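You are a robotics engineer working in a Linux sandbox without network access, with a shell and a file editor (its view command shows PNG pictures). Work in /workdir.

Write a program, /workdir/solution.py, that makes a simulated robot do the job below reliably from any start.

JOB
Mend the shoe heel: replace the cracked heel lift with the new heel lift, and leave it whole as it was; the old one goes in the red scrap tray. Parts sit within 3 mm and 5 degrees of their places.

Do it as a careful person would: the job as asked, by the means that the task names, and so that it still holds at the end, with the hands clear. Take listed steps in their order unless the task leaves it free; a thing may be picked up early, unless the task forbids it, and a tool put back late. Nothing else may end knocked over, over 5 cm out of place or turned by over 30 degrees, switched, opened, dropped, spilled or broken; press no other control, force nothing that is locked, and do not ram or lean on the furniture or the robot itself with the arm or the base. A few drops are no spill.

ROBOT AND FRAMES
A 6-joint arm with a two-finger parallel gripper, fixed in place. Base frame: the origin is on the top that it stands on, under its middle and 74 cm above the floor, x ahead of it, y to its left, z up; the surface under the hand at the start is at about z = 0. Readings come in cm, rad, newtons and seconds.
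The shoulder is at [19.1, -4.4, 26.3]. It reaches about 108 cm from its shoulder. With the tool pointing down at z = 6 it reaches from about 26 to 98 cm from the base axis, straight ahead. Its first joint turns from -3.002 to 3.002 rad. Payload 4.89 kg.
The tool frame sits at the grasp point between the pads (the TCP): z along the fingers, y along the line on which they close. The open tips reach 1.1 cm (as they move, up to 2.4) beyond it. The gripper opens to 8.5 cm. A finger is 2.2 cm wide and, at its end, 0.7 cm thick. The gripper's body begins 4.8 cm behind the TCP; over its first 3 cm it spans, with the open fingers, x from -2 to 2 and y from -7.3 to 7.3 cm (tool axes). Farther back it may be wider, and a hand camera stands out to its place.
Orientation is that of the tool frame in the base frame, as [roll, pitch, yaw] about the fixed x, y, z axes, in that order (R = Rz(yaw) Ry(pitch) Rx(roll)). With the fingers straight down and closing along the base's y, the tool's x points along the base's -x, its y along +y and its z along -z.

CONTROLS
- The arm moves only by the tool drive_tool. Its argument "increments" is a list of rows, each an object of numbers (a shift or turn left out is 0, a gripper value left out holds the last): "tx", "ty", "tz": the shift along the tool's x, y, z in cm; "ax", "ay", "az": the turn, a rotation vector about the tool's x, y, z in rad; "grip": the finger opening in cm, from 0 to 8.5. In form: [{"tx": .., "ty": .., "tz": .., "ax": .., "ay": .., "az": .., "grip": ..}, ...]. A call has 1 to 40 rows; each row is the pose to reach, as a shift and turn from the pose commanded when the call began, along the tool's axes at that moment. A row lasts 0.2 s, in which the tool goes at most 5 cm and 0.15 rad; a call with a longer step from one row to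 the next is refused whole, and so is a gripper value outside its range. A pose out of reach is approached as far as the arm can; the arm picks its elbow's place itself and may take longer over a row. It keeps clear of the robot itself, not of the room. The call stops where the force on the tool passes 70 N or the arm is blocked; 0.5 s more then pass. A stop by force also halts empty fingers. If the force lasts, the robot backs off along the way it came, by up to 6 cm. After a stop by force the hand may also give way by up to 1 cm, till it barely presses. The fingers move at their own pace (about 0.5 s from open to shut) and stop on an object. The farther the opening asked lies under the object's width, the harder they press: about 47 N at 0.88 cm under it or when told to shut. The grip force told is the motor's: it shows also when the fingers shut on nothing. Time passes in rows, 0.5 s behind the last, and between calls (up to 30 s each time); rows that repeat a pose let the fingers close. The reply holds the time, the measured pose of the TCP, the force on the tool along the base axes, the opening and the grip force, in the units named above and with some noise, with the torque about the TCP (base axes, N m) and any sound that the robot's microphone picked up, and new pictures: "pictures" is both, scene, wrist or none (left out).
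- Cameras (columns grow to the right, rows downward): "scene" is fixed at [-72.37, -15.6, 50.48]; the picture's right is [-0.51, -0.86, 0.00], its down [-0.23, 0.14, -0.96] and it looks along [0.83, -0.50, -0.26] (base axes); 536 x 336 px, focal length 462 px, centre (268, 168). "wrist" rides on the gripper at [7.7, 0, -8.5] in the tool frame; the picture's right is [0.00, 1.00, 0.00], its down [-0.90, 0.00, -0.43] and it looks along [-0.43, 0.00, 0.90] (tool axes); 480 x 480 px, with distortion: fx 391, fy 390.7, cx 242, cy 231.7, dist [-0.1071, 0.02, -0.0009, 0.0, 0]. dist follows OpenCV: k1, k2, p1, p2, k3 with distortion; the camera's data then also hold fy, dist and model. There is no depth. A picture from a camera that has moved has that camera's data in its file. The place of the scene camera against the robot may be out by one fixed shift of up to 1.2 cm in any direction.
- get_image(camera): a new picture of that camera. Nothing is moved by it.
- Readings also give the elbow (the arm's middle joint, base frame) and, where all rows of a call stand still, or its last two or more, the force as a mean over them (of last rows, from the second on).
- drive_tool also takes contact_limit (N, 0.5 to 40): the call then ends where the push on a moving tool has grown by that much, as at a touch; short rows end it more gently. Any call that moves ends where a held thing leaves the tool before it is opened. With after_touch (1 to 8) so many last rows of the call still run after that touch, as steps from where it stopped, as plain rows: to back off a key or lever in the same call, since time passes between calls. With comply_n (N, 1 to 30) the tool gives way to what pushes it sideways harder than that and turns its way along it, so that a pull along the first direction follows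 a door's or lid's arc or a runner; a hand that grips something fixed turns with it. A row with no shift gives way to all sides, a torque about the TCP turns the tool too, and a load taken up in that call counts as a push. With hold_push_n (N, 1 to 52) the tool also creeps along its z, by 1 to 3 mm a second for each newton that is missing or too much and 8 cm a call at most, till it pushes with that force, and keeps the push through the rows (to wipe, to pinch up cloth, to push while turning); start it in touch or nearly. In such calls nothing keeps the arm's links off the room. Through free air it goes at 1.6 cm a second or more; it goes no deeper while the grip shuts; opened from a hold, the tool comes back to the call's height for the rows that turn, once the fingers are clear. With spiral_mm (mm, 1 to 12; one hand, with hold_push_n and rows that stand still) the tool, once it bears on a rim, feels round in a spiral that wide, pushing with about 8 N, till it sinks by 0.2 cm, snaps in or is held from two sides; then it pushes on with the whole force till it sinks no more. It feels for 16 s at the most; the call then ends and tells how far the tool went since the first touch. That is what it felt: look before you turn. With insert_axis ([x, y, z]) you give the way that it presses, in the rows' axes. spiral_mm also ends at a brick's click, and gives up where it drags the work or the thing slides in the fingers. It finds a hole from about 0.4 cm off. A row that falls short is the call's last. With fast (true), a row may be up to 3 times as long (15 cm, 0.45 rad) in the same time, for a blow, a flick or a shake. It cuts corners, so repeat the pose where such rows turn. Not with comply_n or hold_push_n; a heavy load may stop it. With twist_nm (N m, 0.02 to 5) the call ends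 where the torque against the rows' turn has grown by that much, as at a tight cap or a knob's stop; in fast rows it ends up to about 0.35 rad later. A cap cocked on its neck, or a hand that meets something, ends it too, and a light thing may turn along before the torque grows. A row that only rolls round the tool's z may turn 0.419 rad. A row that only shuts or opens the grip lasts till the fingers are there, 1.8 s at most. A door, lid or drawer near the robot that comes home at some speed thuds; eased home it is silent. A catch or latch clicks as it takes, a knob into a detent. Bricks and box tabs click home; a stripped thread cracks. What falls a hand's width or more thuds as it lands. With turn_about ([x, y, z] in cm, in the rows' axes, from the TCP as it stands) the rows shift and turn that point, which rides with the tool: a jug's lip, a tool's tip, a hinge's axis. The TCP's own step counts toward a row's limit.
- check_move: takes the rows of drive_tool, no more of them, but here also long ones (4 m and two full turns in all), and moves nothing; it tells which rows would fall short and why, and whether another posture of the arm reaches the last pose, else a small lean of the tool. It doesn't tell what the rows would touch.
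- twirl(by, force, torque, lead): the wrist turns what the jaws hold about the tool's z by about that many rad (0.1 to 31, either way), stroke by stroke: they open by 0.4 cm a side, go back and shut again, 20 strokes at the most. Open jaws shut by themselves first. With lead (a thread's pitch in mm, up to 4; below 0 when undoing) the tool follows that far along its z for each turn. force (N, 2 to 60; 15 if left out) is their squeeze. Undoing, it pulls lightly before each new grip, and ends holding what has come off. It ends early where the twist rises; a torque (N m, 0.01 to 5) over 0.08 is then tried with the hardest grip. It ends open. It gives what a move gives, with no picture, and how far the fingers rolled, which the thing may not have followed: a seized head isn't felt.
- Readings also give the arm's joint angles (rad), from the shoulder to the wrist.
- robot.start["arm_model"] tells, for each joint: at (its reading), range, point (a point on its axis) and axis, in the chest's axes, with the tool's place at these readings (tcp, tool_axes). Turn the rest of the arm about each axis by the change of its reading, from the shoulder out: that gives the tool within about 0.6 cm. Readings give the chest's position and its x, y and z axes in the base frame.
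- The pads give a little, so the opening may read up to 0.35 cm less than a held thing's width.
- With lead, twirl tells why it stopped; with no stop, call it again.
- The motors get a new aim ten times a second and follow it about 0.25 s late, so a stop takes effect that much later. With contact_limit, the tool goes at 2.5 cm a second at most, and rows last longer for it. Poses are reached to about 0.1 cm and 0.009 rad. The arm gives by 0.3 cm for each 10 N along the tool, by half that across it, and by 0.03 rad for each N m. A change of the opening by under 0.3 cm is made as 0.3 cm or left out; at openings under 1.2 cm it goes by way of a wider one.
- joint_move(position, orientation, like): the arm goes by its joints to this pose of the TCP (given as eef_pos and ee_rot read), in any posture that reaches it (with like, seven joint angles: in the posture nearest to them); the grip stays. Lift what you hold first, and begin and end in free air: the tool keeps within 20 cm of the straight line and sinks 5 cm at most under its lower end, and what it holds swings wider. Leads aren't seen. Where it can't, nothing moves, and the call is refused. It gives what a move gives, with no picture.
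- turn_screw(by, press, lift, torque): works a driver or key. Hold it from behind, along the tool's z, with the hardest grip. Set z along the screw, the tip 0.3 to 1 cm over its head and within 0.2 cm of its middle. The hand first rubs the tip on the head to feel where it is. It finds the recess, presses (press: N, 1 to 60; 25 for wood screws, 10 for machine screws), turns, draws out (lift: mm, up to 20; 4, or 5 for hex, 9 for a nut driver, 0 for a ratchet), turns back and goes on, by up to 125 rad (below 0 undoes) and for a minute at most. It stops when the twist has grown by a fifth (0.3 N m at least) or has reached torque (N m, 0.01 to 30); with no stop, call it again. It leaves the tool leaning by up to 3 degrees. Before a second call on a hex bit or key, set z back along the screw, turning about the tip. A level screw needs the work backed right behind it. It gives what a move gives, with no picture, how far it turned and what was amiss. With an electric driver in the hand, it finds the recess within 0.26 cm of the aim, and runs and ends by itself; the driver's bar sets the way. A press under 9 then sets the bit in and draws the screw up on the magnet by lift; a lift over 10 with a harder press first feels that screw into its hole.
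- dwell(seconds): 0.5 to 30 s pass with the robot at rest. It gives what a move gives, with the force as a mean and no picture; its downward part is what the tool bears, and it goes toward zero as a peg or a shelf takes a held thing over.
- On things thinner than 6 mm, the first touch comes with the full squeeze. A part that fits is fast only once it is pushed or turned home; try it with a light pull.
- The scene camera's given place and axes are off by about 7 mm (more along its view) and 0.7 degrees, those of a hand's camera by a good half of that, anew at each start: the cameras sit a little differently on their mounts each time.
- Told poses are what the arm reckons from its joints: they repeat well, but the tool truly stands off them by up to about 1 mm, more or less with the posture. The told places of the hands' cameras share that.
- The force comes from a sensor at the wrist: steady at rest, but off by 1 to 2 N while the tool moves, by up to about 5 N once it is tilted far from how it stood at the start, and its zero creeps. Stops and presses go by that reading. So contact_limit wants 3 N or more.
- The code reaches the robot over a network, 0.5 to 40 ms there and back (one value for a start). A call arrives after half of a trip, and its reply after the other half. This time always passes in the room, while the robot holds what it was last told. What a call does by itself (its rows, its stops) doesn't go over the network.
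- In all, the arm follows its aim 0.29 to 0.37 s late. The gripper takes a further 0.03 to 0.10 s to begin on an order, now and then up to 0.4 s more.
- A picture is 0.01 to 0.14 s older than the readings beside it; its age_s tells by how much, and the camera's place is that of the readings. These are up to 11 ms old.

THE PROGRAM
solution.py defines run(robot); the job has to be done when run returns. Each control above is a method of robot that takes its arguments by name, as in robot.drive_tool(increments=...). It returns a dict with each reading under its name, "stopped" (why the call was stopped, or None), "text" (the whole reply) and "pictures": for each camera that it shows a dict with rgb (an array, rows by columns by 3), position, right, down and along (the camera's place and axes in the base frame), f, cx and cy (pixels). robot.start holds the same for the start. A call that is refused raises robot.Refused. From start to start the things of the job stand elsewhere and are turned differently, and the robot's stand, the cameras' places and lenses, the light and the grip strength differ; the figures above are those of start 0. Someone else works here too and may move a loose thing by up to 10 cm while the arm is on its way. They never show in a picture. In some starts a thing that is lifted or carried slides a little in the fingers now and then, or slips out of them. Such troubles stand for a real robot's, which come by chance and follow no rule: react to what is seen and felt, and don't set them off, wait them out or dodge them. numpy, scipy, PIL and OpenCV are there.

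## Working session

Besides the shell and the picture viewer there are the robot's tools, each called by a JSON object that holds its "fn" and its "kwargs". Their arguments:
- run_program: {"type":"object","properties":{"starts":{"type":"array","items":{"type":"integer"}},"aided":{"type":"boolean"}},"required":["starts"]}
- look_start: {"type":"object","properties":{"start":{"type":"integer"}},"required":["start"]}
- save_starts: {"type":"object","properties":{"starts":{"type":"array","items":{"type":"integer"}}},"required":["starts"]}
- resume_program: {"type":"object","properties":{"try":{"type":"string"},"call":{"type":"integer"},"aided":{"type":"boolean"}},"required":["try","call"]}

Start 0 reads:
time_s: 0.0
eef_pos: [0.68, -57.76, 35.84]
ee_rot: [3.141, 0.0, -3.141]
wrist_force: [0.0, 0.0, 0.0]
moment: [0.0, 0.0, 0.0]
gripper_width: 8.52
grasp_force: 0.0
joint angles: [-1.895, 0.19, 0.0, 1.585, 1.777, 1.571, -1.895]
elbow: [4.11, -7.89, 68.0]
chest position: [-0.01, -0.02, 26.31]
chest axes: [[1.0, 0.0, 0.0], [0.0, 1.0, 0.0], [0.0, 0.0, 1.0]]
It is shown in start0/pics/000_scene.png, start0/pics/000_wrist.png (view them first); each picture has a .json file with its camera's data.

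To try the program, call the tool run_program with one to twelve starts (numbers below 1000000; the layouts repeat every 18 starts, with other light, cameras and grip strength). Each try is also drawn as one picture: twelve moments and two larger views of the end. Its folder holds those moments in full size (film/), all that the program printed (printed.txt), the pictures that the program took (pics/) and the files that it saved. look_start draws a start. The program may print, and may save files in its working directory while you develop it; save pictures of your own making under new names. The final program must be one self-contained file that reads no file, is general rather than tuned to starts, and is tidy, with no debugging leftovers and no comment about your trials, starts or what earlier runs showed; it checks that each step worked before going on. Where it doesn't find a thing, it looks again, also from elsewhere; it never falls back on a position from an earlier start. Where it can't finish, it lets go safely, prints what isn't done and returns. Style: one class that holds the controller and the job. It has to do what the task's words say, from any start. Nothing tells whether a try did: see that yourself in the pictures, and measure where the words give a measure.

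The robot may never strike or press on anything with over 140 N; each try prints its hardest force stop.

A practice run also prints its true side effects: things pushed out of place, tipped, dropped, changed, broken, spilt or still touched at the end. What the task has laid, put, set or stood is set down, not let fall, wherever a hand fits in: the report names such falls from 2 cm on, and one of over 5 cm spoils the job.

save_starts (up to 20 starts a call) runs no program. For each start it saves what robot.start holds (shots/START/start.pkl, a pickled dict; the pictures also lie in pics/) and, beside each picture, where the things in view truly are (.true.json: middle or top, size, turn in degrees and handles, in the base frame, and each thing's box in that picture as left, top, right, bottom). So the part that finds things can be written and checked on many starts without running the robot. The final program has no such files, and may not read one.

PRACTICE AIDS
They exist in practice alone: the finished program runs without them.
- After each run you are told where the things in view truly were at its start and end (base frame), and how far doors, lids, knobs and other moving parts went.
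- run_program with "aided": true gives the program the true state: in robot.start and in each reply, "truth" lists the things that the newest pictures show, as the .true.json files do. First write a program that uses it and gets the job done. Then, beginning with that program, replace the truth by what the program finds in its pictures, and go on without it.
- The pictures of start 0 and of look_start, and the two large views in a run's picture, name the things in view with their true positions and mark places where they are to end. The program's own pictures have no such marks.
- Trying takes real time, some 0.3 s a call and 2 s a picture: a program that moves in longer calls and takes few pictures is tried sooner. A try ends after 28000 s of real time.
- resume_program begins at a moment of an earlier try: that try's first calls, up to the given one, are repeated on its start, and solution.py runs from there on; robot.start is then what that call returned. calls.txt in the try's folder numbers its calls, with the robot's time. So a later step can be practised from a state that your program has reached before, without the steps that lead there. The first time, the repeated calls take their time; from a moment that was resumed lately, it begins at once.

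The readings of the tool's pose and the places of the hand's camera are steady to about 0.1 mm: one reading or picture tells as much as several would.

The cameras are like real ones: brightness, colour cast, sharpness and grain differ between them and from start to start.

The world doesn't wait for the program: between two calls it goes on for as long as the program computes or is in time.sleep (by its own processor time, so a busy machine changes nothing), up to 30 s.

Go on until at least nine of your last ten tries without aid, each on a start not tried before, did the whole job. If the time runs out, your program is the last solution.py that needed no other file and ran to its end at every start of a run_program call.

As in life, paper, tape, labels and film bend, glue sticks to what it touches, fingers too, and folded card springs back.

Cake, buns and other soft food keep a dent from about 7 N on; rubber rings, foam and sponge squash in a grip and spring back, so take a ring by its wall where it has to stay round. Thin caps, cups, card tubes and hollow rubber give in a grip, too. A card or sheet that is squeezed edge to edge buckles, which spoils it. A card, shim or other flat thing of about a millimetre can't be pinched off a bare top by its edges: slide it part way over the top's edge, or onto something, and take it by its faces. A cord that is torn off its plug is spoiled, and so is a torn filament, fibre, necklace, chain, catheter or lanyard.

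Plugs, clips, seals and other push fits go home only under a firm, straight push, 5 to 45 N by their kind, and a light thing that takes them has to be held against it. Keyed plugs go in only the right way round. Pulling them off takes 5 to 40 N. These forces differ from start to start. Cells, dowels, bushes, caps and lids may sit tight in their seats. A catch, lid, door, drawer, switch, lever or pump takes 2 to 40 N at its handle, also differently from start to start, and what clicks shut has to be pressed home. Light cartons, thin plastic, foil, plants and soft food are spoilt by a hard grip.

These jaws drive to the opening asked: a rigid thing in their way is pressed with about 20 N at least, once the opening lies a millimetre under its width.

```bash
cd /workdir; ls -laR . | head -50; cat start0/pics/*.json; nproc; free -g; python3 -c "import cv2, scipy, numpy; print(cv2.__version__, scipy.__version__, numpy.__version__)"
```

```text
.:
total 16
drwxr-xr-x  4 agent agent 4096 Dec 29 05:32 .
drwxr-xr-x 22 root  root  4096 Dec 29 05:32 ..
drwxr-xr-x  2 agent agent 4096 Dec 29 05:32 pics
drwxr-xr-x  3 agent agent 4096 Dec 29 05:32 start0

./pics:
total 8
drwxr-xr-x 2 agent agent 4096 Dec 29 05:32 .
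drwxr-xr-x 4 agent agent 4096 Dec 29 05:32 ..

./start0:
total 12
drwxr-xr-x 3 agent agent 4096 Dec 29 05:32 .
drwxr-xr-x 4 agent agent 4096 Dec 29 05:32 ..
drwxr-xr-x 2 agent agent 4096 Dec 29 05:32 pics

./start0/pics:
total 484
drwxr-xr-x 2 agent agent   4096 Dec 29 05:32 .
drwxr-xr-x 3 agent agent   4096 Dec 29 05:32 ..
-rw-r--r-- 1 agent agent    197 Jan  1  1970 000_scene.json
-rw-r--r-- 1 agent agent 203167 Jan  1  1970 000_scene.png
-rw-r--r-- 1 agent agent    268 Jan  1  1970 000_wrist.json
-rw-r--r-- 1 agent agent 270767 Jan  1  1970 000_wrist.png
{"position": [-72.37, -15.6, 50.48], "right": [-0.5148, -0.8573, 0.0], "down": [-0.2263, 0.1359, -0.9645], "along": [0.8269, -0.4966, -0.2639], "f": 461.6, "cx": 268.0, "cy": 168.0, "age_s": 0.078}{"position": [-6.99, -57.72, 44.44], "right": [0.0003, 1.0, -0.0017], "down": [0.9022, 0.0005, 0.4313], "along": [0.4313, -0.0017, -0.9022], "f": 391.0, "cx": 242.0, "cy": 231.7, "fy": 390.7, "dist": [-0.1071, 0.02, -0.0009, 0.0, 0], "model": "radial", "age_s": 0.024}2
               total        used        free      shared  buff/cache   available
Mem:               3           0           3           0           0           3
Swap:              0           0           0
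4.12.0 1.16.1 2.3.5
```

View /workdir/start0/pics/000_scene.png

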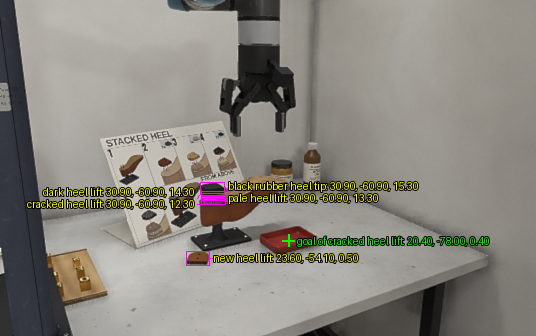

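View /workdir/start0/pics/000_wrist.png

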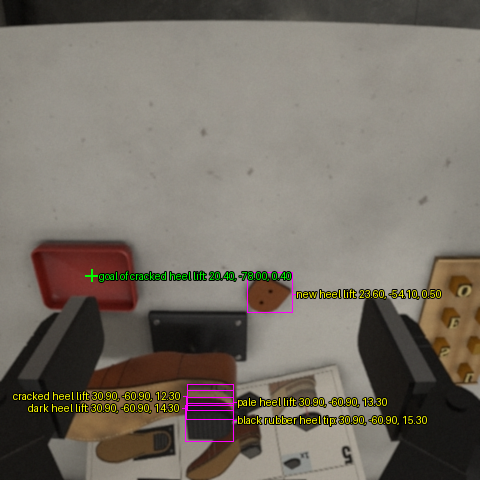

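{"fn": "save_starts", "kwargs": {"starts": [0,1,2,3,4,5,6,7,8,9,10,11,12,13,14,15,16,17]}}

```text
shots/0: start.pkl, pics/000_scene.true.json, pics/000_wrist.true.json
shots/1: start.pkl, pics/000_scene.true.json, pics/000_wrist.true.json
shots/2: start.pkl, pics/000_scene.true.json, pics/000_wrist.true.json
shots/3: start.pkl, pics/000_scene.true.json, pics/000_wrist.true.json
shots/4: start.pkl, pics/000_scene.true.json, pics/000_wrist.true.json
shots/5: start.pkl, pics/000_scene.true.json, pics/000_wrist.true.json
shots/6: start.pkl, pics/000_scene.true.json, pics/000_wrist.true.json
shots/7: start.pkl, pics/000_scene.true.json, pics/000_wrist.true.json
shots/8: start.pkl, pics/000_scene.true.json, pics/000_wrist.true.json
shots/9: start.pkl, pics/000_scene.true.json, pics/000_wrist.true.json
shots/10: start.pkl, pics/000_scene.true.json, pics/000_wrist.true.json
shots/11: start.pkl, pics/000_scene.true.json, pics/000_wrist.true.json
shots/12: start.pkl, pics/000_scene.true.json, pics/000_wrist.true.json
shots/13: start.pkl, pics/000_scene.true.json, pics/000_wrist.true.json
shots/14: start.pkl, pics/000_scene.true.json, pics/000_wrist.true.json
shots/15: start.pkl, pics/000_scene.true.json, pics/000_wrist.true.json
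shots/16: start.pkl, pics/000_scene.true.json, pics/000_wrist.true.json
shots/17: start.pkl, pics/000_scene.true.json, pics/000_wrist.true.json
```

{"fn": "look_start", "kwargs": {"start": 1}}

```text
time_s: 0.0
eef_pos: [35.08, -43.68, 49.77]
ee_rot: [3.141, -0.002, 3.14]
wrist_force: [0.0, 0.0, 0.0]
moment: [0.0, 0.0, 0.0]
gripper_width: 8.51
grasp_force: 0.0
joint angles: [-1.241, 0.044, 0.0, 1.393, 1.438, 1.573, -1.239]
elbow: [7.31, -1.6, 68.78]
chest position: [-0.01, 0.02, 26.31]
chest axes: [[1.0, 0.0, 0.0], [0.0, 1.0, 0.0], [0.0, 0.0, 1.0]]
pictures: runs/002_start1/pics/000_scene.png, runs/002_start1/pics/000_wrist.png
```

View /workdir/runs/002_start1/pics/000_scene.png

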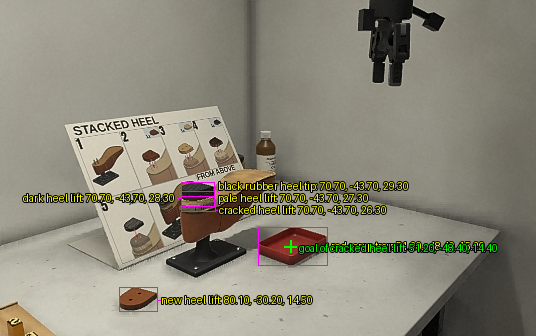

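View /workdir/runs/002_start1/pics/000_wrist.png

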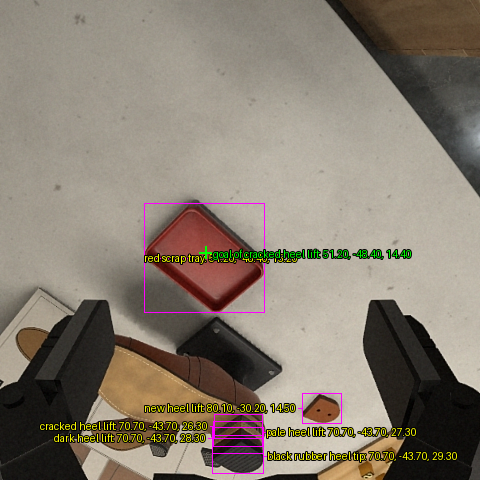

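```bash
cd /workdir; ls shots/0 shots/0/pics; cat shots/0/pics/000_scene.true.json; echo; cat shots/0/pics/000_wrist.true.json; python3 -c "
import pickle
d=pickle.load(open('shots/0/start.pkl','rb'))
for k,v in d.items():
    if k!='pictures': print(k, repr(v))
for k,v in d['pictures'].items():
    print(k,{a:(b if a!='rgb' else b.shape) for a,b in v.items()})
"
```

```text
shots/0:
pics
start.pkl

shots/0/pics:
000_scene.json
000_scene.png
000_scene.true.json
000_wrist.json
000_wrist.png
000_wrist.true.json
{"time_s": 0.0, "things": [{"name": "new heel lift", "centre": [23.6, -54.1, 0.5], "size": [5.2, 5.0, 1.0], "yaw": 148.0, "tilt": 0, "foot_top_z": [0.0, 1.0], "box": [186, 251, 209, 265]}, {"name": "pale heel lift", "centre": [30.9, -60.9, 13.3], "size": [5.2, 5.0, 1.0], "yaw": -90.0, "tilt": 0, "foot_top_z": [12.8, 13.8], "box": [201, 195, 224, 200]}, {"name": "dark heel lift", "centre": [30.9, -60.9, 14.3], "size": [5.2, 5.0, 1.0], "yaw": -90.0, "tilt": 0, "foot_top_z": [13.8, 14.8], "box": [201, 191, 224, 196]}, {"name": "black rubber heel tip", "centre": [30.9, -60.9, 15.3], "size": [5.2, 5.0, 1.0], "yaw": -90.0, "tilt": 0, "foot_top_z": [14.8, 15.8], "box": [200, 182, 224, 193]}, {"name": "cracked heel lift", "centre": [30.9, -60.9, 12.3], "size": [5.2, 5.0, 1.0], "yaw": -90.0, "tilt": 0, "foot_top_z": [11.8, 12.8], "box": [201, 198, 225, 204]}, {"name": "heel scrap", "top": [20.4, -78.0, 0.4], "size": [12.4, 8.9], "yaw": -90.0}]}
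{"time_s": 0.0, "things": [{"name": "new heel lift", "centre": [23.6, -54.1, 0.5], "size": [5.2, 5.0, 1.0], "yaw": 148.0, "tilt": 0, "foot_top_z": [0.0, 1.0], "box": [247, 272, 292, 312]}, {"name": "pale heel lift", "centre": [30.9, -60.9, 13.3], "size": [5.2, 5.0, 1.0], "yaw": -90.0, "tilt": 0, "foot_top_z": [12.8, 13.8], "box": [187, 390, 233, 410]}, {"name": "dark heel lift", "centre": [30.9, -60.9, 14.3], "size": [5.2, 5.0, 1.0], "yaw": -90.0, "tilt": 0, "foot_top_z": [13.8, 14.8], "box": [186, 397, 233, 419]}, {"name": "black rubber heel tip", "centre": [30.9, -60.9, 15.3], "size": [5.2, 5.0, 1.0], "yaw": -90.0, "tilt": 0, "foot_top_z": [14.8, 15.8], "box": [185, 405, 233, 441]}, {"name": "cracked heel lift", "centre": [30.9, -60.9, 12.3], "size": [5.2, 5.0, 1.0], "yaw": -90.0, "tilt": 0, "foot_top_z": [11.8, 12.8], "box": [187, 384, 233, 403]}, {"name": "heel scrap", "top": [20.4, -78.0, 0.4], "size": [12.4, 8.9], "yaw": -90.0}]}stopped None
text 'time_s: 0.0\neef_pos: [0.68, -57.76, 35.84]\nee_rot: [3.141, 0.0, -3.141]\nwrist_force: [0.0, 0.0, 0.0]\nmoment: [0.0, 0.0, 0.0]\ngripper_width: 8.52\ngrasp_force: 0.0\njoint angles: [-1.895, 0.19, 0.0, 1.585, 1.777, 1.571, -1.895]\nelbow: [4.11, -7.89, 68.0]\nchest position: [-0.01, -0.02, 26.31]\nchest axes: [[1.0, 0.0, 0.0], [0.0, 1.0, 0.0], [0.0, 0.0, 1.0]]'
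time_s 0.0
eef_pos [0.68, -57.76, 35.84]
ee_rot [3.141, 0.0, -3.141]
wrist_force [0.0, 0.0, 0.0]
moment [0.0, 0.0, 0.0]
gripper_width 8.52
grasp_force 0.0
joint angles [-1.895, 0.19, 0.0, 1.585, 1.777, 1.571, -1.895]
elbow [4.11, -7.89, 68.0]
chest position [-0.01, -0.02, 26.31]
chest axes [[1.0, 0.0, 0.0], [0.0, 1.0, 0.0], [0.0, 0.0, 1.0]]
arm_model {'at': [-1.89543, 0.19059, 0.0, 1.58511, 1.7764, 1.57062, -1.8949], 'range': [[-2.96706, 2.96706], [-1.65806, 1.95477], [0.0, 0.0], [0.03491, 2.86234], [-1.15192, 4.76475], [-2.96706, 2.96706], [-3.05433, 3.05433]], 'point': [[6.0, 0.0, 0.0], [19.08, -4.4, 0.0], [19.08, -4.4, 0.0], [4.09, -7.86, 41.73], [-8.15, -44.23, 33.75], [3.89, -48.28, 33.75], [0.7, -57.76, 23.76]], 'axis': [[0.0, 0.0, 1.0], [0.9477, -0.319, 0.0], [0.0, 0.0, 0.0], [0.9477, -0.319, 0.0], [-0.9477, 0.319, 0.0], [0.319, 0.9477, -0.0006], [-0.0001, -0.0006, -1.0]], 'slides': [False, False, False, False, False, False, False], 'tcp': [0.69, -57.77, 9.55], 'tool_axes': [[-1.0, 0.0005, 0.0001], [0.0005, 1.0, -0.0006], [-0.0001, -0.0006, -1.0]]}
scene {'position': array([-72.37, -15.6 ,  50.48]), 'right': array([-0.5148, -0.8573,  0.    ]), 'down': array([-0.2263,  0.1359, -0.9645]), 'along': array([ 0.8269, -0.4966, -0.2639]), 'f': 461.6, 'cx': 268.0, 'cy': 168.0, 'age_s': 0.078, 'rgb': (336, 536, 3)}
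wrist {'position': array([ -6.99, -57.72,  44.44]), 'right': array([ 3.0e-04,  1.0e+00, -1.7e-03]), 'down': array([9.022e-01, 5.000e-04, 4.313e-01]), 'along': array([ 0.4313, -0.0017, -0.9022]), 'f': 391.0, 'cx': 242.0, 'cy': 231.7, 'fy': 390.7, 'dist': array([-0.1071,  0.02  , -0.0009,  0.    ,  0.    ]), 'model': 'radial', 'age_s': 0.024, 'rgb': (480, 480, 3)}
```

```bash
cd /workdir; mkdir -p view; cat > sheet.py <<'E'
import pickle, json, numpy as np, cv2
for g in range(3):
    rows=[]
    for s in range(g*6,g*6+6):
        d=pickle.load(open(f'shots/{s}/start.pkl','rb'))
        a=d['pictures']['scene']['rgb'];b=d['pictures']['wrist']['rgb']
        b=cv2.resize(b,(336,336),interpolation=cv2.INTER_AREA)
        im=np.hstack([a,b]).copy()
        cv2.putText(im,str(s),(5,25),0,0.9,(255,255,0),2)
        rows.append(im)
    im=np.vstack([np.hstack(rows[i:i+2]) for i in (0,2,4)])
    cv2.imwrite(f'view/sheet{g}.png',im[...,::-1])
for s in range(18):
    d=pickle.load(open(f'shots/{s}/start.pkl','rb'))
    t=json.load(open(f'shots/{s}/pics/000_scene.true.json'))
    t2=json.load(open(f'shots/{s}/pics/000_wrist.true.json'))
    print(s,d['eef_pos'],d['ee_rot'],d['pictures']['scene']['position'],d['pictures']['scene']['f'],d['pictures']['wrist']['f'])
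    seen=set()
    for x in t['things']+t2['things']:
        if x['name'] in seen: continue
        seen.add(x['name'])
        print('   ',x['name'],x.get('centre',x.get('top')),x['size'],x.get('yaw'))
E
python3 sheet.py
```

```text
0 [0.68, -57.76, 35.84] [3.141, 0.0, -3.141] [-72.37 -15.6   50.48] 461.6 391.0
    new heel lift [23.6, -54.1, 0.5] [5.2, 5.0, 1.0] 148.0
    pale heel lift [30.9, -60.9, 13.3] [5.2, 5.0, 1.0] -90.0
    dark heel lift [30.9, -60.9, 14.3] [5.2, 5.0, 1.0] -90.0
    black rubber heel tip [30.9, -60.9, 15.3] [5.2, 5.0, 1.0] -90.0
    cracked heel lift [30.9, -60.9, 12.3] [5.2, 5.0, 1.0] -90.0
    heel scrap [20.4, -78.0, 0.4] [12.4, 8.9] -90.0
1 [35.08, -43.68, 49.77] [3.141, -0.002, 3.14] [63.3  40.04 53.93] 455.7 391.0
    new heel lift [80.1, -30.2, 14.5] [5.2, 5.0, 1.0] -119.0
    pale heel lift [70.7, -43.7, 27.3] [5.2, 5.0, 1.0] -135.0
    dark heel lift [70.7, -43.7, 28.3] [5.2, 5.0, 1.0] -135.0
    black rubber heel tip [70.7, -43.7, 29.3] [5.2, 5.0, 1.0] -135.0
    cracked heel lift [70.7, -43.7, 26.3] [5.2, 5.0, 1.0] -135.0
    heel scrap [51.2, -48.4, 14.4] [12.4, 8.9] -135.0
    red scrap tray [51.2, -48.4, 15.2] [13.0, 9.5, 2.4] -135.0
2 [23.55, -50.12, 35.57] [3.141, 0.0, 3.142] [-18.76 -22.87  49.84] 439.8 391.0
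    new heel lift [46.1, -35.2, 0.5] [5.2, 5.0, 1.0] 81.0
    pale heel lift [64.9, -28.3, 13.3] [5.2, 5.0, 1.0] -45.0
    dark heel lift [64.9, -28.3, 14.3] [5.2, 5.0, 1.0] -45.0
    black rubber heel tip [64.9, -28.3, 15.3] [5.2, 5.0, 1.0] -45.0
    cracked heel lift [64.9, -28.3, 12.3] [5.2, 5.0, 1.0] -45.0
    heel scrap [69.6, -47.8, 0.4] [12.4, 8.9] -45.0
3 [35.27, -29.04, 35.46] [-3.142, 0.0, 3.141] [-40.27  36.71  57.78] 461.6 391.0
    new heel lift [19.9, -46.0, 0.5] [5.2, 5.0, 1.0] -168.0
    pale heel lift [30.9, -60.9, 13.3] [5.2, 5.0, 1.0] -90.0
    dark heel lift [30.9, -60.9, 14.3] [5.2, 5.0, 1.0] -90.0
    black rubber heel tip [30.9, -60.9, 15.3] [5.2, 5.0, 1.0] -90.0
    cracked heel lift [30.9, -60.9, 12.3] [5.2, 5.0, 1.0] -90.0
    letter s type [32.1, -27.7, 2.0] [1.4, 2.1, 2.3] -90.0
    letter l type [37.5, -22.3, 2.0] [1.3, 2.1, 2.3] -90.0
    blank type space [32.1, -22.3, 1.8] [1.2, 2.1, 1.9] -90.0
    letter e type [26.7, -27.7, 2.0] [1.5, 2.1, 2.3] -90.0
    letter d type [26.7, -22.3, 2.0] [1.8, 2.1, 2.3] -90.0
    type board [29.4, -25.0, 0.6] [12.8, 23.6, 1.2] -90.0
    letter o type [21.3, -27.7, 2.0] [2.0, 2.1, 2.3] -90.0
    letter m type [21.3, -22.3, 2.0] [2.2, 2.1, 2.3] -90.0
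    black end stop [35.9, -11.2, 0.6] [5.0, 2.1, 1.1] -90.0
    brass thumb nut [35.9, -3.5, 0.6] [2.3, 2.2, 1.1] -90.0
4 [30.7, -46.88, 41.75] [-3.141, 0.0, 3.141] [-21.1  -29.7   52.33] 461.6 391.0
    new heel lift [49.4, -22.2, 0.5] [5.2, 5.0, 1.0] -117.0
    pale heel lift [57.8, -28.3, 13.3] [5.2, 5.0, 1.0] -45.0
    dark heel lift [57.8, -28.3, 14.3] [5.2, 5.0, 1.0] -45.0
    black rubber heel tip [57.8, -28.3, 15.3] [5.2, 5.0, 1.0] -45.0
    cracked heel lift [57.8, -28.3, 12.3] [5.2, 5.0, 1.0] -45.0
    heel scrap [62.5, -47.8, 0.4] [12.4, 8.9] -45.0
5 [48.81, 8.24, 50.45] [-3.14, 0.002, -3.142] [82.29 48.71 59.92] 461.6 391.0
    new heel lift [53.0, -18.9, 14.5] [5.2, 5.0, 1.0] -152.0
    pale heel lift [67.2, -33.1, 27.3] [5.2, 5.0, 1.0] -135.0
    dark heel lift [67.2, -33.1, 28.3] [5.2, 5.0, 1.0] -135.0
    black rubber heel tip [67.2, -33.1, 29.3] [5.2, 5.0, 1.0] -135.0
    cracked heel lift [67.2, -33.1, 26.3] [5.2, 5.0, 1.0] -135.0
    heel scrap [47.7, -37.8, 14.4] [12.4, 8.9] -135.0
6 [33.94, -44.63, 46.63] [-3.142, 0.0, -3.14] [78.39 85.   72.58] 461.6 391.0
    new heel lift [57.1, -17.0, 14.5] [5.2, 5.0, 1.0] -168.0
    pale heel lift [70.7, -29.5, 27.3] [5.2, 5.0, 1.0] -135.0
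    dark heel lift [70.7, -29.5, 28.3] [5.2, 5.0, 1.0] -135.0
    black rubber heel tip [70.7, -29.5, 29.3] [5.2, 5.0, 1.0] -135.0
    cracked heel lift [70.7, -29.5, 26.3] [5.2, 5.0, 1.0] -135.0
    heel scrap [51.2, -34.2, 14.4] [12.4, 8.9] -135.0
    red scrap tray [51.2, -34.2, 15.2] [13.0, 9.5, 2.4] -135.0
7 [51.45, -4.48, 51.87] [3.141, 0.0, 3.141] [87.59 30.72 60.65] 461.6 391.0
    new heel lift [57.1, -40.4, 14.5] [5.2, 5.0, 1.0] -62.0
    pale heel lift [67.2, -47.2, 27.3] [5.2, 5.0, 1.0] -135.0
    dark heel lift [67.2, -47.2, 28.3] [5.2, 5.0, 1.0] -135.0
    black rubber heel tip [67.2, -47.2, 29.3] [5.2, 5.0, 1.0] -135.0
    cracked heel lift [67.2, -47.2, 26.3] [5.2, 5.0, 1.0] -135.0
    heel scrap [47.7, -51.9, 14.4] [12.4, 8.9] -135.0
8 [55.07, -10.26, 47.58] [3.142, 0.002, 3.14] [120.58  51.56  61.6 ] 461.6 391.0
    new heel lift [63.7, -28.2, 14.5] [5.2, 5.0, 1.0] -1.0
    pale heel lift [67.2, -40.2, 27.3] [5.2, 5.0, 1.0] -135.0
    dark heel lift [67.2, -40.2, 28.3] [5.2, 5.0, 1.0] -135.0
    black rubber heel tip [67.2, -40.2, 29.3] [5.2, 5.0, 1.0] -135.0
    cracked heel lift [67.2, -40.2, 26.3] [5.2, 5.0, 1.0] -135.0
    heel scrap [47.7, -44.8, 14.4] [12.4, 8.9] -135.0
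    letter o type [83.9, -9.9, 16.0] [2.0, 2.1, 2.3] -135.0
9 [44.45, -12.35, 50.02] [3.14, -0.002, -3.141] [100.33  52.62  78.99] 461.6 391.0
    new heel lift [63.1, -36.2, 14.5] [5.2, 5.0, 1.0] -179.0
    pale heel lift [67.2, -47.2, 27.3] [5.2, 5.0, 1.0] -135.0
    dark heel lift [67.2, -47.2, 28.3] [5.2, 5.0, 1.0] -135.0
    black rubber heel tip [67.2, -47.2, 29.3] [5.2, 5.0, 1.0] -135.0
    cracked heel lift [67.2, -47.2, 26.3] [5.2, 5.0, 1.0] -135.0
    heel scrap [47.7, -51.9, 14.4] [12.4, 8.9] -135.0
10 [42.78, -20.53, 52.46] [-3.141, 0.0, -3.142] [16.37 67.17 59.  ] 415.0 391.0
    new heel lift [69.6, 29.2, 14.5] [5.2, 5.0, 1.0] -30.0
    pale heel lift [75.9, 14.1, 27.3] [5.2, 5.0, 1.0] -90.0
    dark heel lift [75.9, 14.1, 28.3] [5.2, 5.0, 1.0] -90.0
    black rubber heel tip [75.9, 14.1, 29.3] [5.2, 5.0, 1.0] -90.0
    cracked heel lift [75.9, 14.1, 26.3] [5.2, 5.0, 1.0] -90.0
    heel scrap [65.4, -3.0, 14.4] [12.4, 8.9] -90.0
11 [37.63, -41.9, 41.47] [-3.141, 0.0, -3.142] [-22.48 -14.75  73.65] 461.6 391.0
    new heel lift [22.8, -54.2, 0.5] [5.2, 5.0, 1.0] 164.0
    pale heel lift [25.9, -65.9, 13.3] [5.2, 5.0, 1.0] -90.0
    dark heel lift [25.9, -65.9, 14.3] [5.2, 5.0, 1.0] -90.0
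    black rubber heel tip [25.9, -65.9, 15.3] [5.2, 5.0, 1.0] -90.0
    cracked heel lift [25.9, -65.9, 12.3] [5.2, 5.0, 1.0] -90.0
    heel scrap [15.4, -83.0, 0.4] [12.4, 8.9] -90.0
    letter s type [27.1, -32.7, 2.0] [1.4, 2.1, 2.3] -90.0
    letter l type [32.5, -27.3, 2.0] [1.3, 2.1, 2.3] -90.0
    blank type space [27.1, -27.3, 1.8] [1.2, 2.1, 1.9] -90.0
    letter e type [21.7, -32.7, 2.0] [1.5, 2.1, 2.3] -90.0
    type board [24.4, -30.0, 0.6] [12.8, 23.6, 1.2] -90.0
12 [18.11, -40.79, 50.02] [-3.142, 0.0, 3.142] [96.1  59.96 77.32] 461.6 391.0
    new heel lift [71.7, -27.0, 14.5] [5.2, 5.0, 1.0] -114.0
    pale heel lift [70.7, -43.7, 27.3] [5.2, 5.0, 1.0] -135.0
    dark heel lift [70.7, -43.7, 28.3] [5.2, 5.0, 1.0] -135.0
    black rubber heel tip [70.7, -43.7, 29.3] [5.2, 5.0, 1.0] -135.0
    cracked heel lift [70.7, -43.7, 26.3] [5.2, 5.0, 1.0] -135.0
    heel scrap [51.2, -48.4, 14.4] [12.4, 8.9] -135.0
13 [50.0, 2.61, 39.1] [-3.141, 0.0, 3.14] [-11.86 -56.75  38.69] 461.6 391.0
    new heel lift [55.6, 12.5, 0.5] [5.2, 5.0, 1.0] -121.0
    pale heel lift [75.9, 25.9, 13.3] [5.2, 5.0, 1.0] 0.0
    dark heel lift [75.9, 25.9, 14.3] [5.2, 5.0, 1.0] 0.0
    black rubber heel tip [75.9, 25.9, 15.3] [5.2, 5.0, 1.0] 0.0
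    cracked heel lift [75.9, 25.9, 12.3] [5.2, 5.0, 1.0] 0.0
    heel scrap [75.2, 14.1, 0.4] [12.4, 8.9] -17.0
    letter o type [42.7, 16.3, 2.0] [2.0, 2.1, 2.3] 0.0
    letter m type [37.3, 16.3, 2.0] [2.2, 2.1, 2.3] 0.0
    letter e type [42.7, 21.7, 2.0] [1.5, 2.1, 2.3] 0.0
    letter d type [37.3, 21.7, 2.0] [1.8, 2.1, 2.3] 0.0
14 [38.46, 37.76, 33.1] [-3.142, 0.0, -3.138] [ -0.43 -31.15  33.06] 461.6 391.0
    new heel lift [46.8, 23.9, 0.5] [5.2, 5.0, 1.0] -11.0
    pale heel lift [65.9, 25.9, 13.3] [5.2, 5.0, 1.0] 0.0
    dark heel lift [65.9, 25.9, 14.3] [5.2, 5.0, 1.0] 0.0
    black rubber heel tip [65.9, 25.9, 15.3] [5.2, 5.0, 1.0] 0.0
    cracked heel lift [65.9, 25.9, 12.3] [5.2, 5.0, 1.0] 0.0
    heel scrap [83.0, 15.4, 0.4] [12.4, 8.9] 0.0
    letter s type [32.7, 27.1, 2.0] [1.4, 2.1, 2.3] 0.0
    letter l type [27.3, 32.5, 2.0] [1.3, 2.1, 2.3] 0.0
    blank type space [27.3, 27.1, 1.8] [1.2, 2.1, 1.9] 0.0
    letter e type [32.7, 21.7, 2.0] [1.5, 2.1, 2.3] 0.0
    type board [30.0, 24.4, 0.6] [12.8, 23.6, 1.2] 0.0
    letter d type [27.3, 21.7, 2.0] [1.8, 2.1, 2.3] 0.0
    leaflet [66.1, 44.4, 13.3] [42.0, 19.3, 26.5] 5.0
    letter o type [32.7, 16.3, 2.0] [2.0, 2.1, 2.3] 0.0
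    letter m type [27.3, 16.3, 2.0] [2.2, 2.1, 2.3] 0.0
15 [31.62, -35.37, 56.85] [-3.141, 0.0, -3.141] [102.23  36.86  50.5 ] 461.6 391.0
    new heel lift [78.1, -35.5, 14.5] [5.2, 5.0, 1.0] -139.0
    pale heel lift [67.2, -33.1, 27.3] [5.2, 5.0, 1.0] -135.0
    dark heel lift [67.2, -33.1, 28.3] [5.2, 5.0, 1.0] -135.0
    black rubber heel tip [67.2, -33.1, 29.3] [5.2, 5.0, 1.0] -135.0
    cracked heel lift [67.2, -33.1, 26.3] [5.2, 5.0, 1.0] -135.0
    heel scrap [47.7, -37.8, 14.4] [12.4, 8.9] -135.0
16 [52.3, -19.07, 51.72] [3.141, -0.002, -3.14] [139.38  38.27  62.93] 461.6 391.0
    new heel lift [63.8, -27.1, 14.5] [5.2, 5.0, 1.0] 35.0
    pale heel lift [70.7, -50.8, 27.3] [5.2, 5.0, 1.0] -135.0
    dark heel lift [70.7, -50.8, 28.3] [5.2, 5.0, 1.0] -135.0
    black rubber heel tip [70.7, -50.8, 29.3] [5.2, 5.0, 1.0] -135.0
    cracked heel lift [70.7, -50.8, 26.3] [5.2, 5.0, 1.0] -135.0
    heel scrap [64.6, -42.3, 14.4] [12.4, 8.9] 33.0
17 [39.23, -26.66, 52.23] [-3.142, 0.0, 3.141] [55.08 36.89 64.99] 412.7 391.0
    new heel lift [77.3, -25.2, 14.5] [5.2, 5.0, 1.0] 101.0
    pale heel lift [63.6, -43.7, 27.3] [5.2, 5.0, 1.0] -135.0
    dark heel lift [63.6, -43.7, 28.3] [5.2, 5.0, 1.0] -135.0
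    black rubber heel tip [63.6, -43.7, 29.3] [5.2, 5.0, 1.0] -135.0
    cracked heel lift [63.6, -43.7, 26.3] [5.2, 5.0, 1.0] -135.0
    heel scrap [44.1, -48.4, 14.4] [12.4, 8.9] -135.0
    red scrap tray [44.1, -48.4, 15.2] [13.0, 9.5, 2.4] -135.0
```

View /workdir/view/sheet0.png

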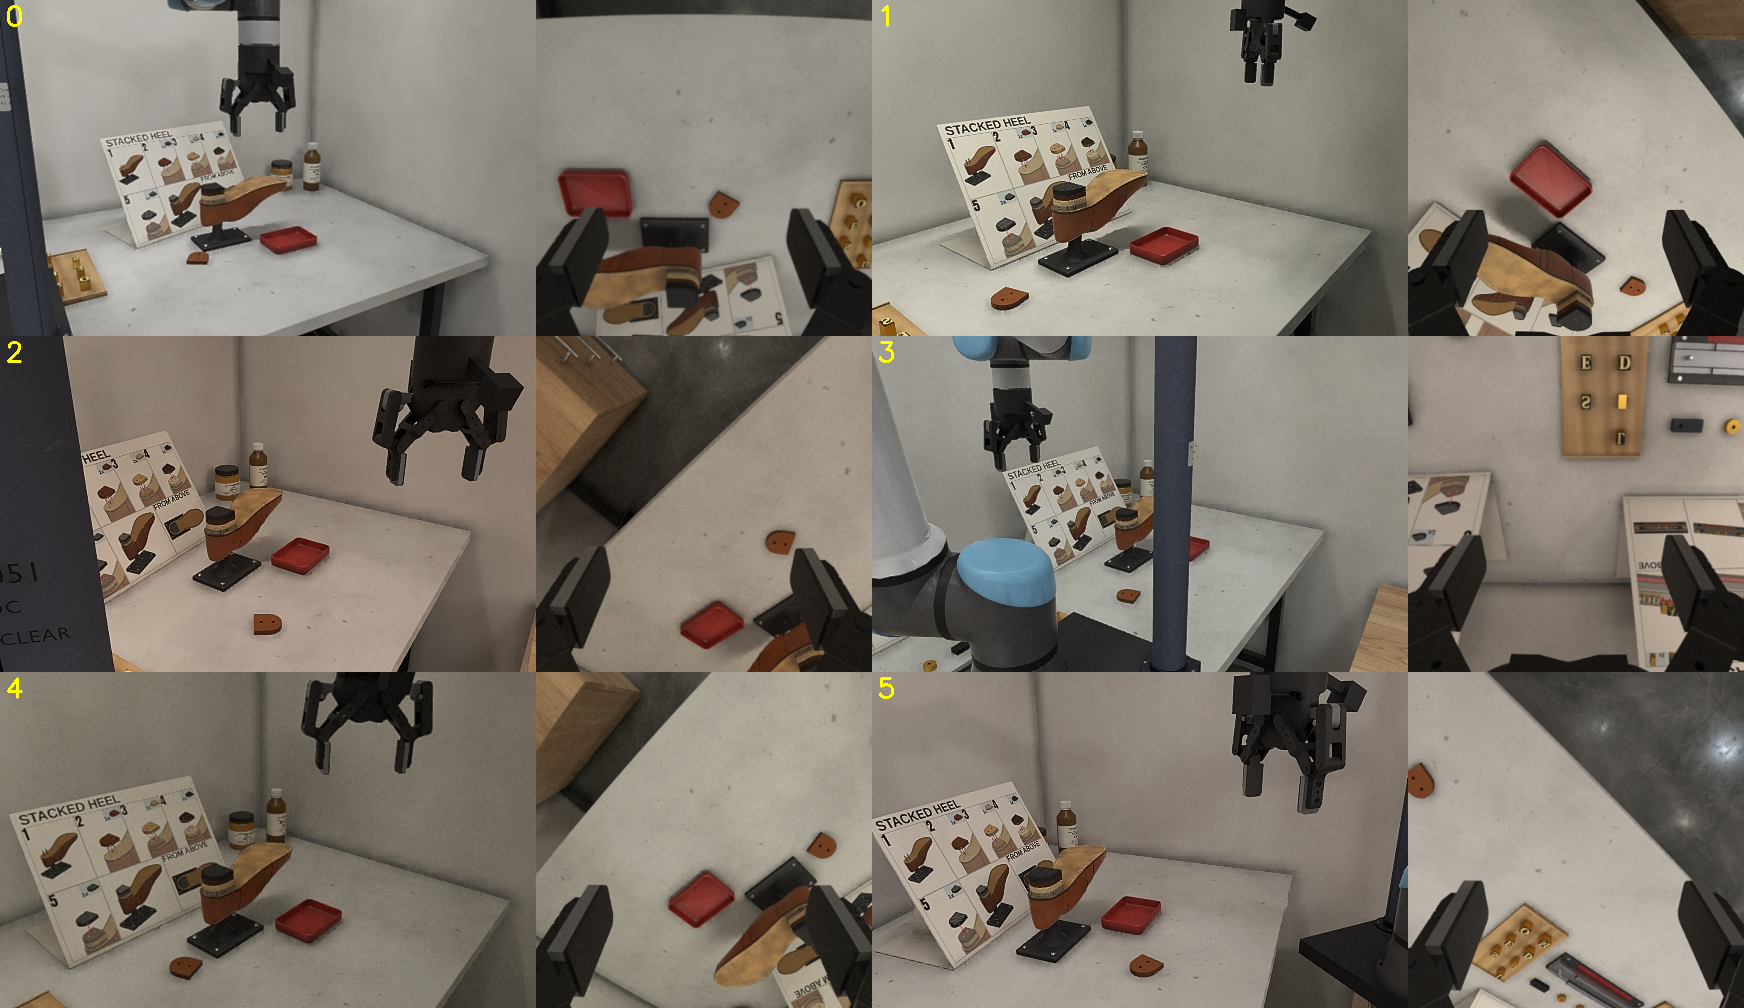

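View /workdir/view/sheet1.png

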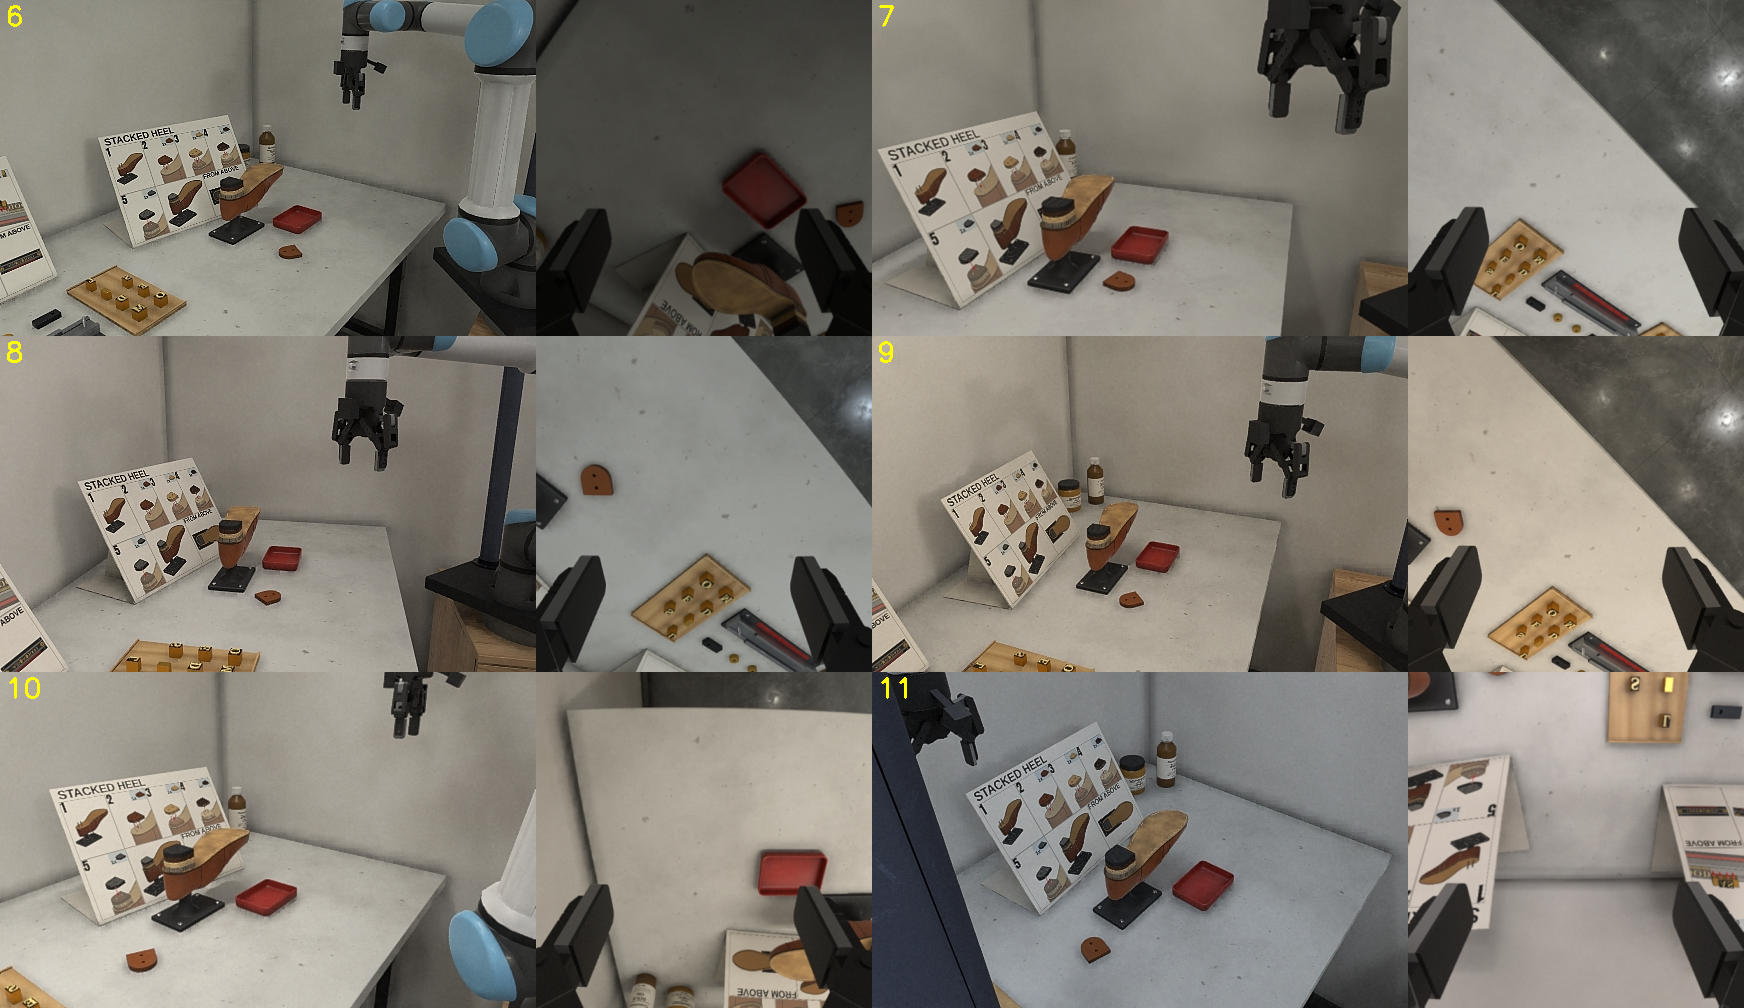

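View /workdir/view/sheet2.png

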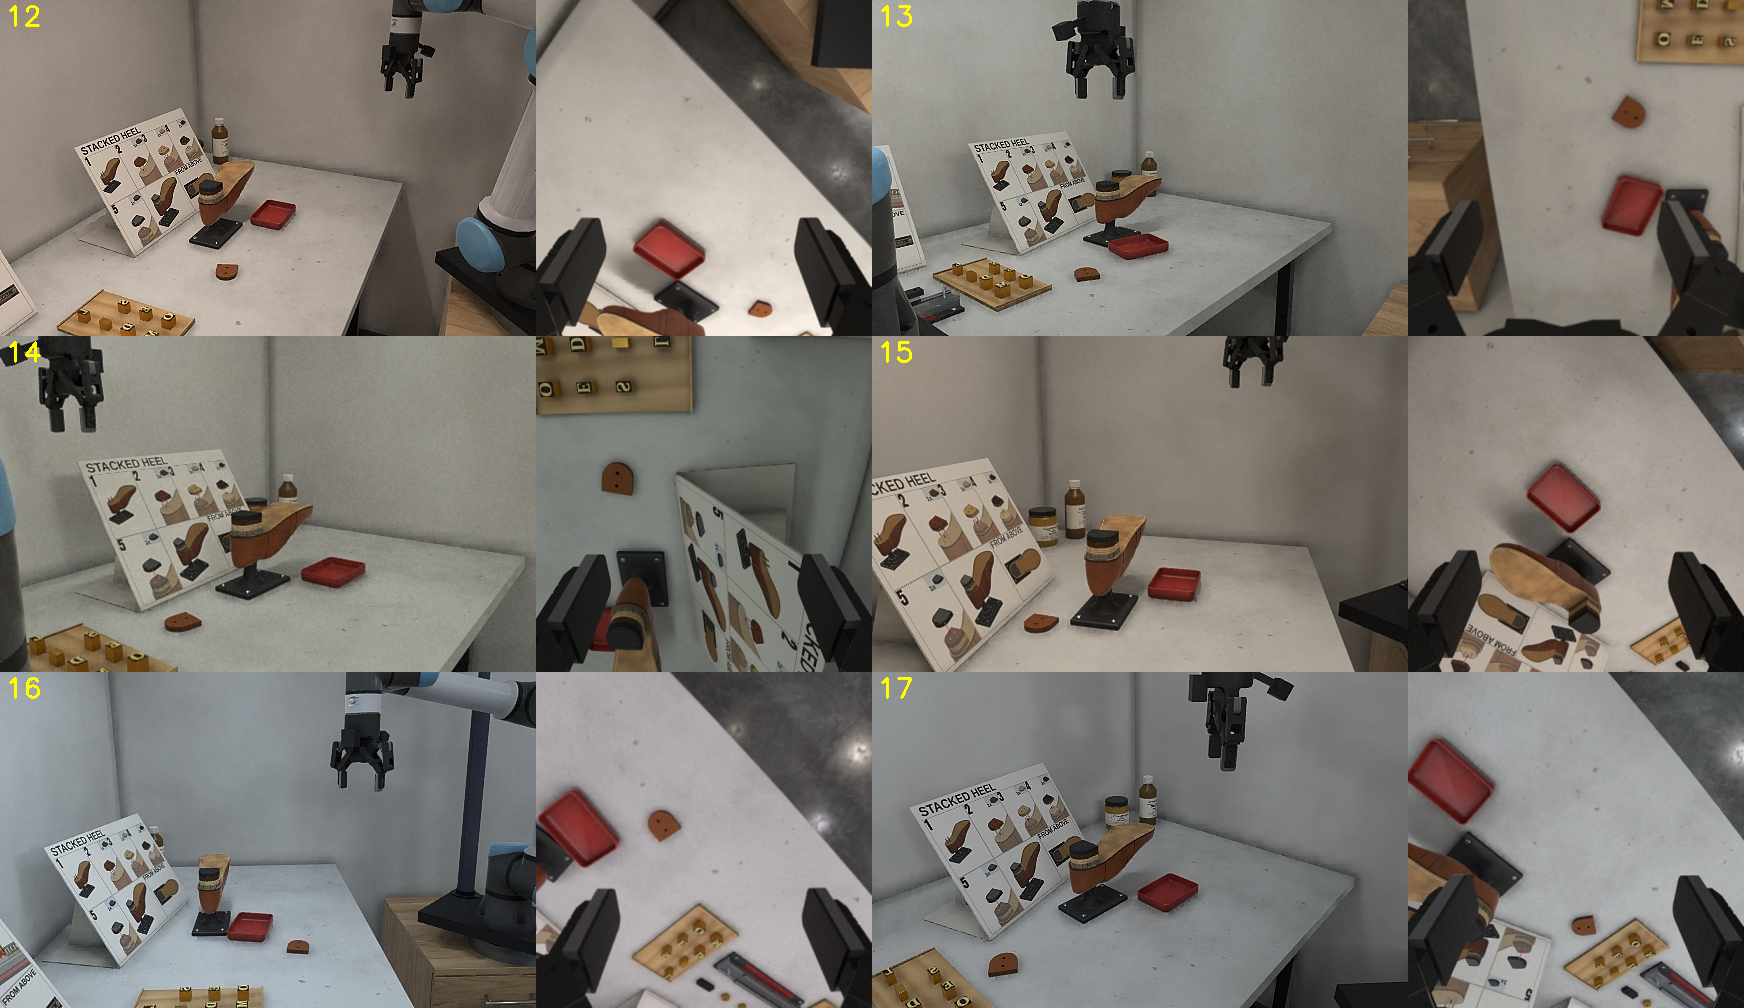

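```bash
cd /workdir; mkdir -p dev; cat > dev/base.py <<'E'
import pickle
import numpy as np, cv2
from scipy.spatial.transform import Rotation as Rot

def down(yaw, lean=0.0):
    """tool axes; yaw = direction in which the camera looks (tool -x); lean tips the fingers toward that direction"""
    c,s=np.cos(yaw),np.sin(yaw)
    R=np.array([[-c,-s,0],[-s,c,0],[0,0,-1.0]])
    return R@Rot.from_rotvec([0,-lean,0]).as_matrix()

class Arm:
    def __init__(s,robot):
        s.r=robot; s.last=robot.start; s.log=[]
        s.p=np.array(s.last['eef_pos'],float); s.R=Rot.from_euler('xyz',s.last['ee_rot']).as_matrix()
    def sync(s):
        s.p=np.array(s.last['eef_pos'],float); s.R=Rot.from_euler('xyz',s.last['ee_rot']).as_matrix()
    def go(s,p=None,R=None,grip=None,step=3.0,turn=0.12,hold=0,**kw):
        p=s.p if p is None else np.array(p,float); R=s.R if R is None else R
        while True:
            d=s.R.T@(p-s.p); w=Rot.from_matrix(s.R.T@R).as_rotvec()
            n=max(1,int(np.ceil(max(np.linalg.norm(d)/step,np.linalg.norm(w)/turn))))
            m=min(n,40-hold)
            rows=[]
            for i in list(range(1,m+1))+[m]*hold:
                a=d*i/n;b=w*i/n
                row=dict(tx=a[0],ty=a[1],tz=a[2],ax=b[0],ay=b[1],az=b[2])
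                if grip is not None: row['grip']=grip
                rows.append({k:float(v) for k,v in row.items()})
            s.last=s.r.drive_tool(increments=rows,**kw)
            if s.last['stopped']:
                print('stopped',s.last['text']); s.sync(); return s.last
            s.p=s.p+s.R@(d*m/n); s.R=s.R@Rot.from_rotvec(w*m/n).as_matrix()
            if m==n: return s.last
    def shot(s,name,cam='wrist'):
        r=s.r.get_image(camera=cam)
        d=dict(r); d['tool']=dict(s.last,pictures=None)
        pickle.dump(d,open(name+'.pkl','wb'))
        cv2.imwrite(name+'.png',r['pictures'][cam]['rgb'][...,::-1])
        return r
    def show(s,tag):
        l=s.last
        print(tag,'t',l['time_s'],'pos',l['eef_pos'],'cmd',s.p.round(2),'rot',l['ee_rot'],'F',l['wrist_force'],'M',l['moment'],'w',l['gripper_width'],'gf',l['grasp_force'],l['stopped'])
def thing(r,name):
    for t in r['truth']:
        if t['name']==name: return t
E
cat dev/base.py > solution.py; cat >> solution.py <<'E'

def run(robot):
    a=Arm(robot)
    print(robot.start['truth'])
    t=thing(robot.start,'black rubber heel tip'); c=np.array(t['centre']); yaw=np.radians(t['yaw'])
    u=np.array([np.cos(yaw),np.sin(yaw),0]); v=np.array([-u[1],u[0],0]); z=np.array([0,0,1.])
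    a.go(a.p*[1,1,0]+[0,0,c[2]+22])
    a.go(c+22*z-8*v,down(yaw+np.pi/2,0.3)); a.show('a'); r=a.shot('leaf0'); print(r['text']); print(r.keys())
    a.go(c+9*z+3*v-8*u,down(yaw+np.pi/2,0.5)); a.show('a'); a.shot('leaf1')
    a.go(c+9*z+3*v+8*u,down(yaw+np.pi/2,0.5)); a.show('a'); a.shot('leaf2')
    a.go(c+9*z-10*v,down(yaw+np.pi/2,0.5)); 
    a.go(c-7*v-1*z,down(yaw+np.pi/2,0.8)); a.show('a'); a.shot('side1')
    a.go(c+9*z-10*v,down(yaw+np.pi/2,0.0)); 
    a.go(c+8*z-2*u,down(yaw)); a.show('a'); a.shot('top1')
    a.go(c+3*z-2*u,down(yaw)); a.show('a'); a.shot('top2')
    a.go(c+3*z-7*u,down(yaw,0.5)); 
    a.go(c-2*z-7*u,down(yaw,0.8)); a.show('a'); a.shot('back')
    a.go(c+8*z-10*u,down(yaw)); 
    n=np.array(thing(robot.start,'new heel lift')['centre'])
    a.go(n+20*z-2*u,down(yaw)); 
    a.go(n+7*z-3*u,down(yaw)); a.show('a'); a.shot('new')
    a.go(n+20*z-2*u,down(yaw)); 
E
```

```text
(no output)
```

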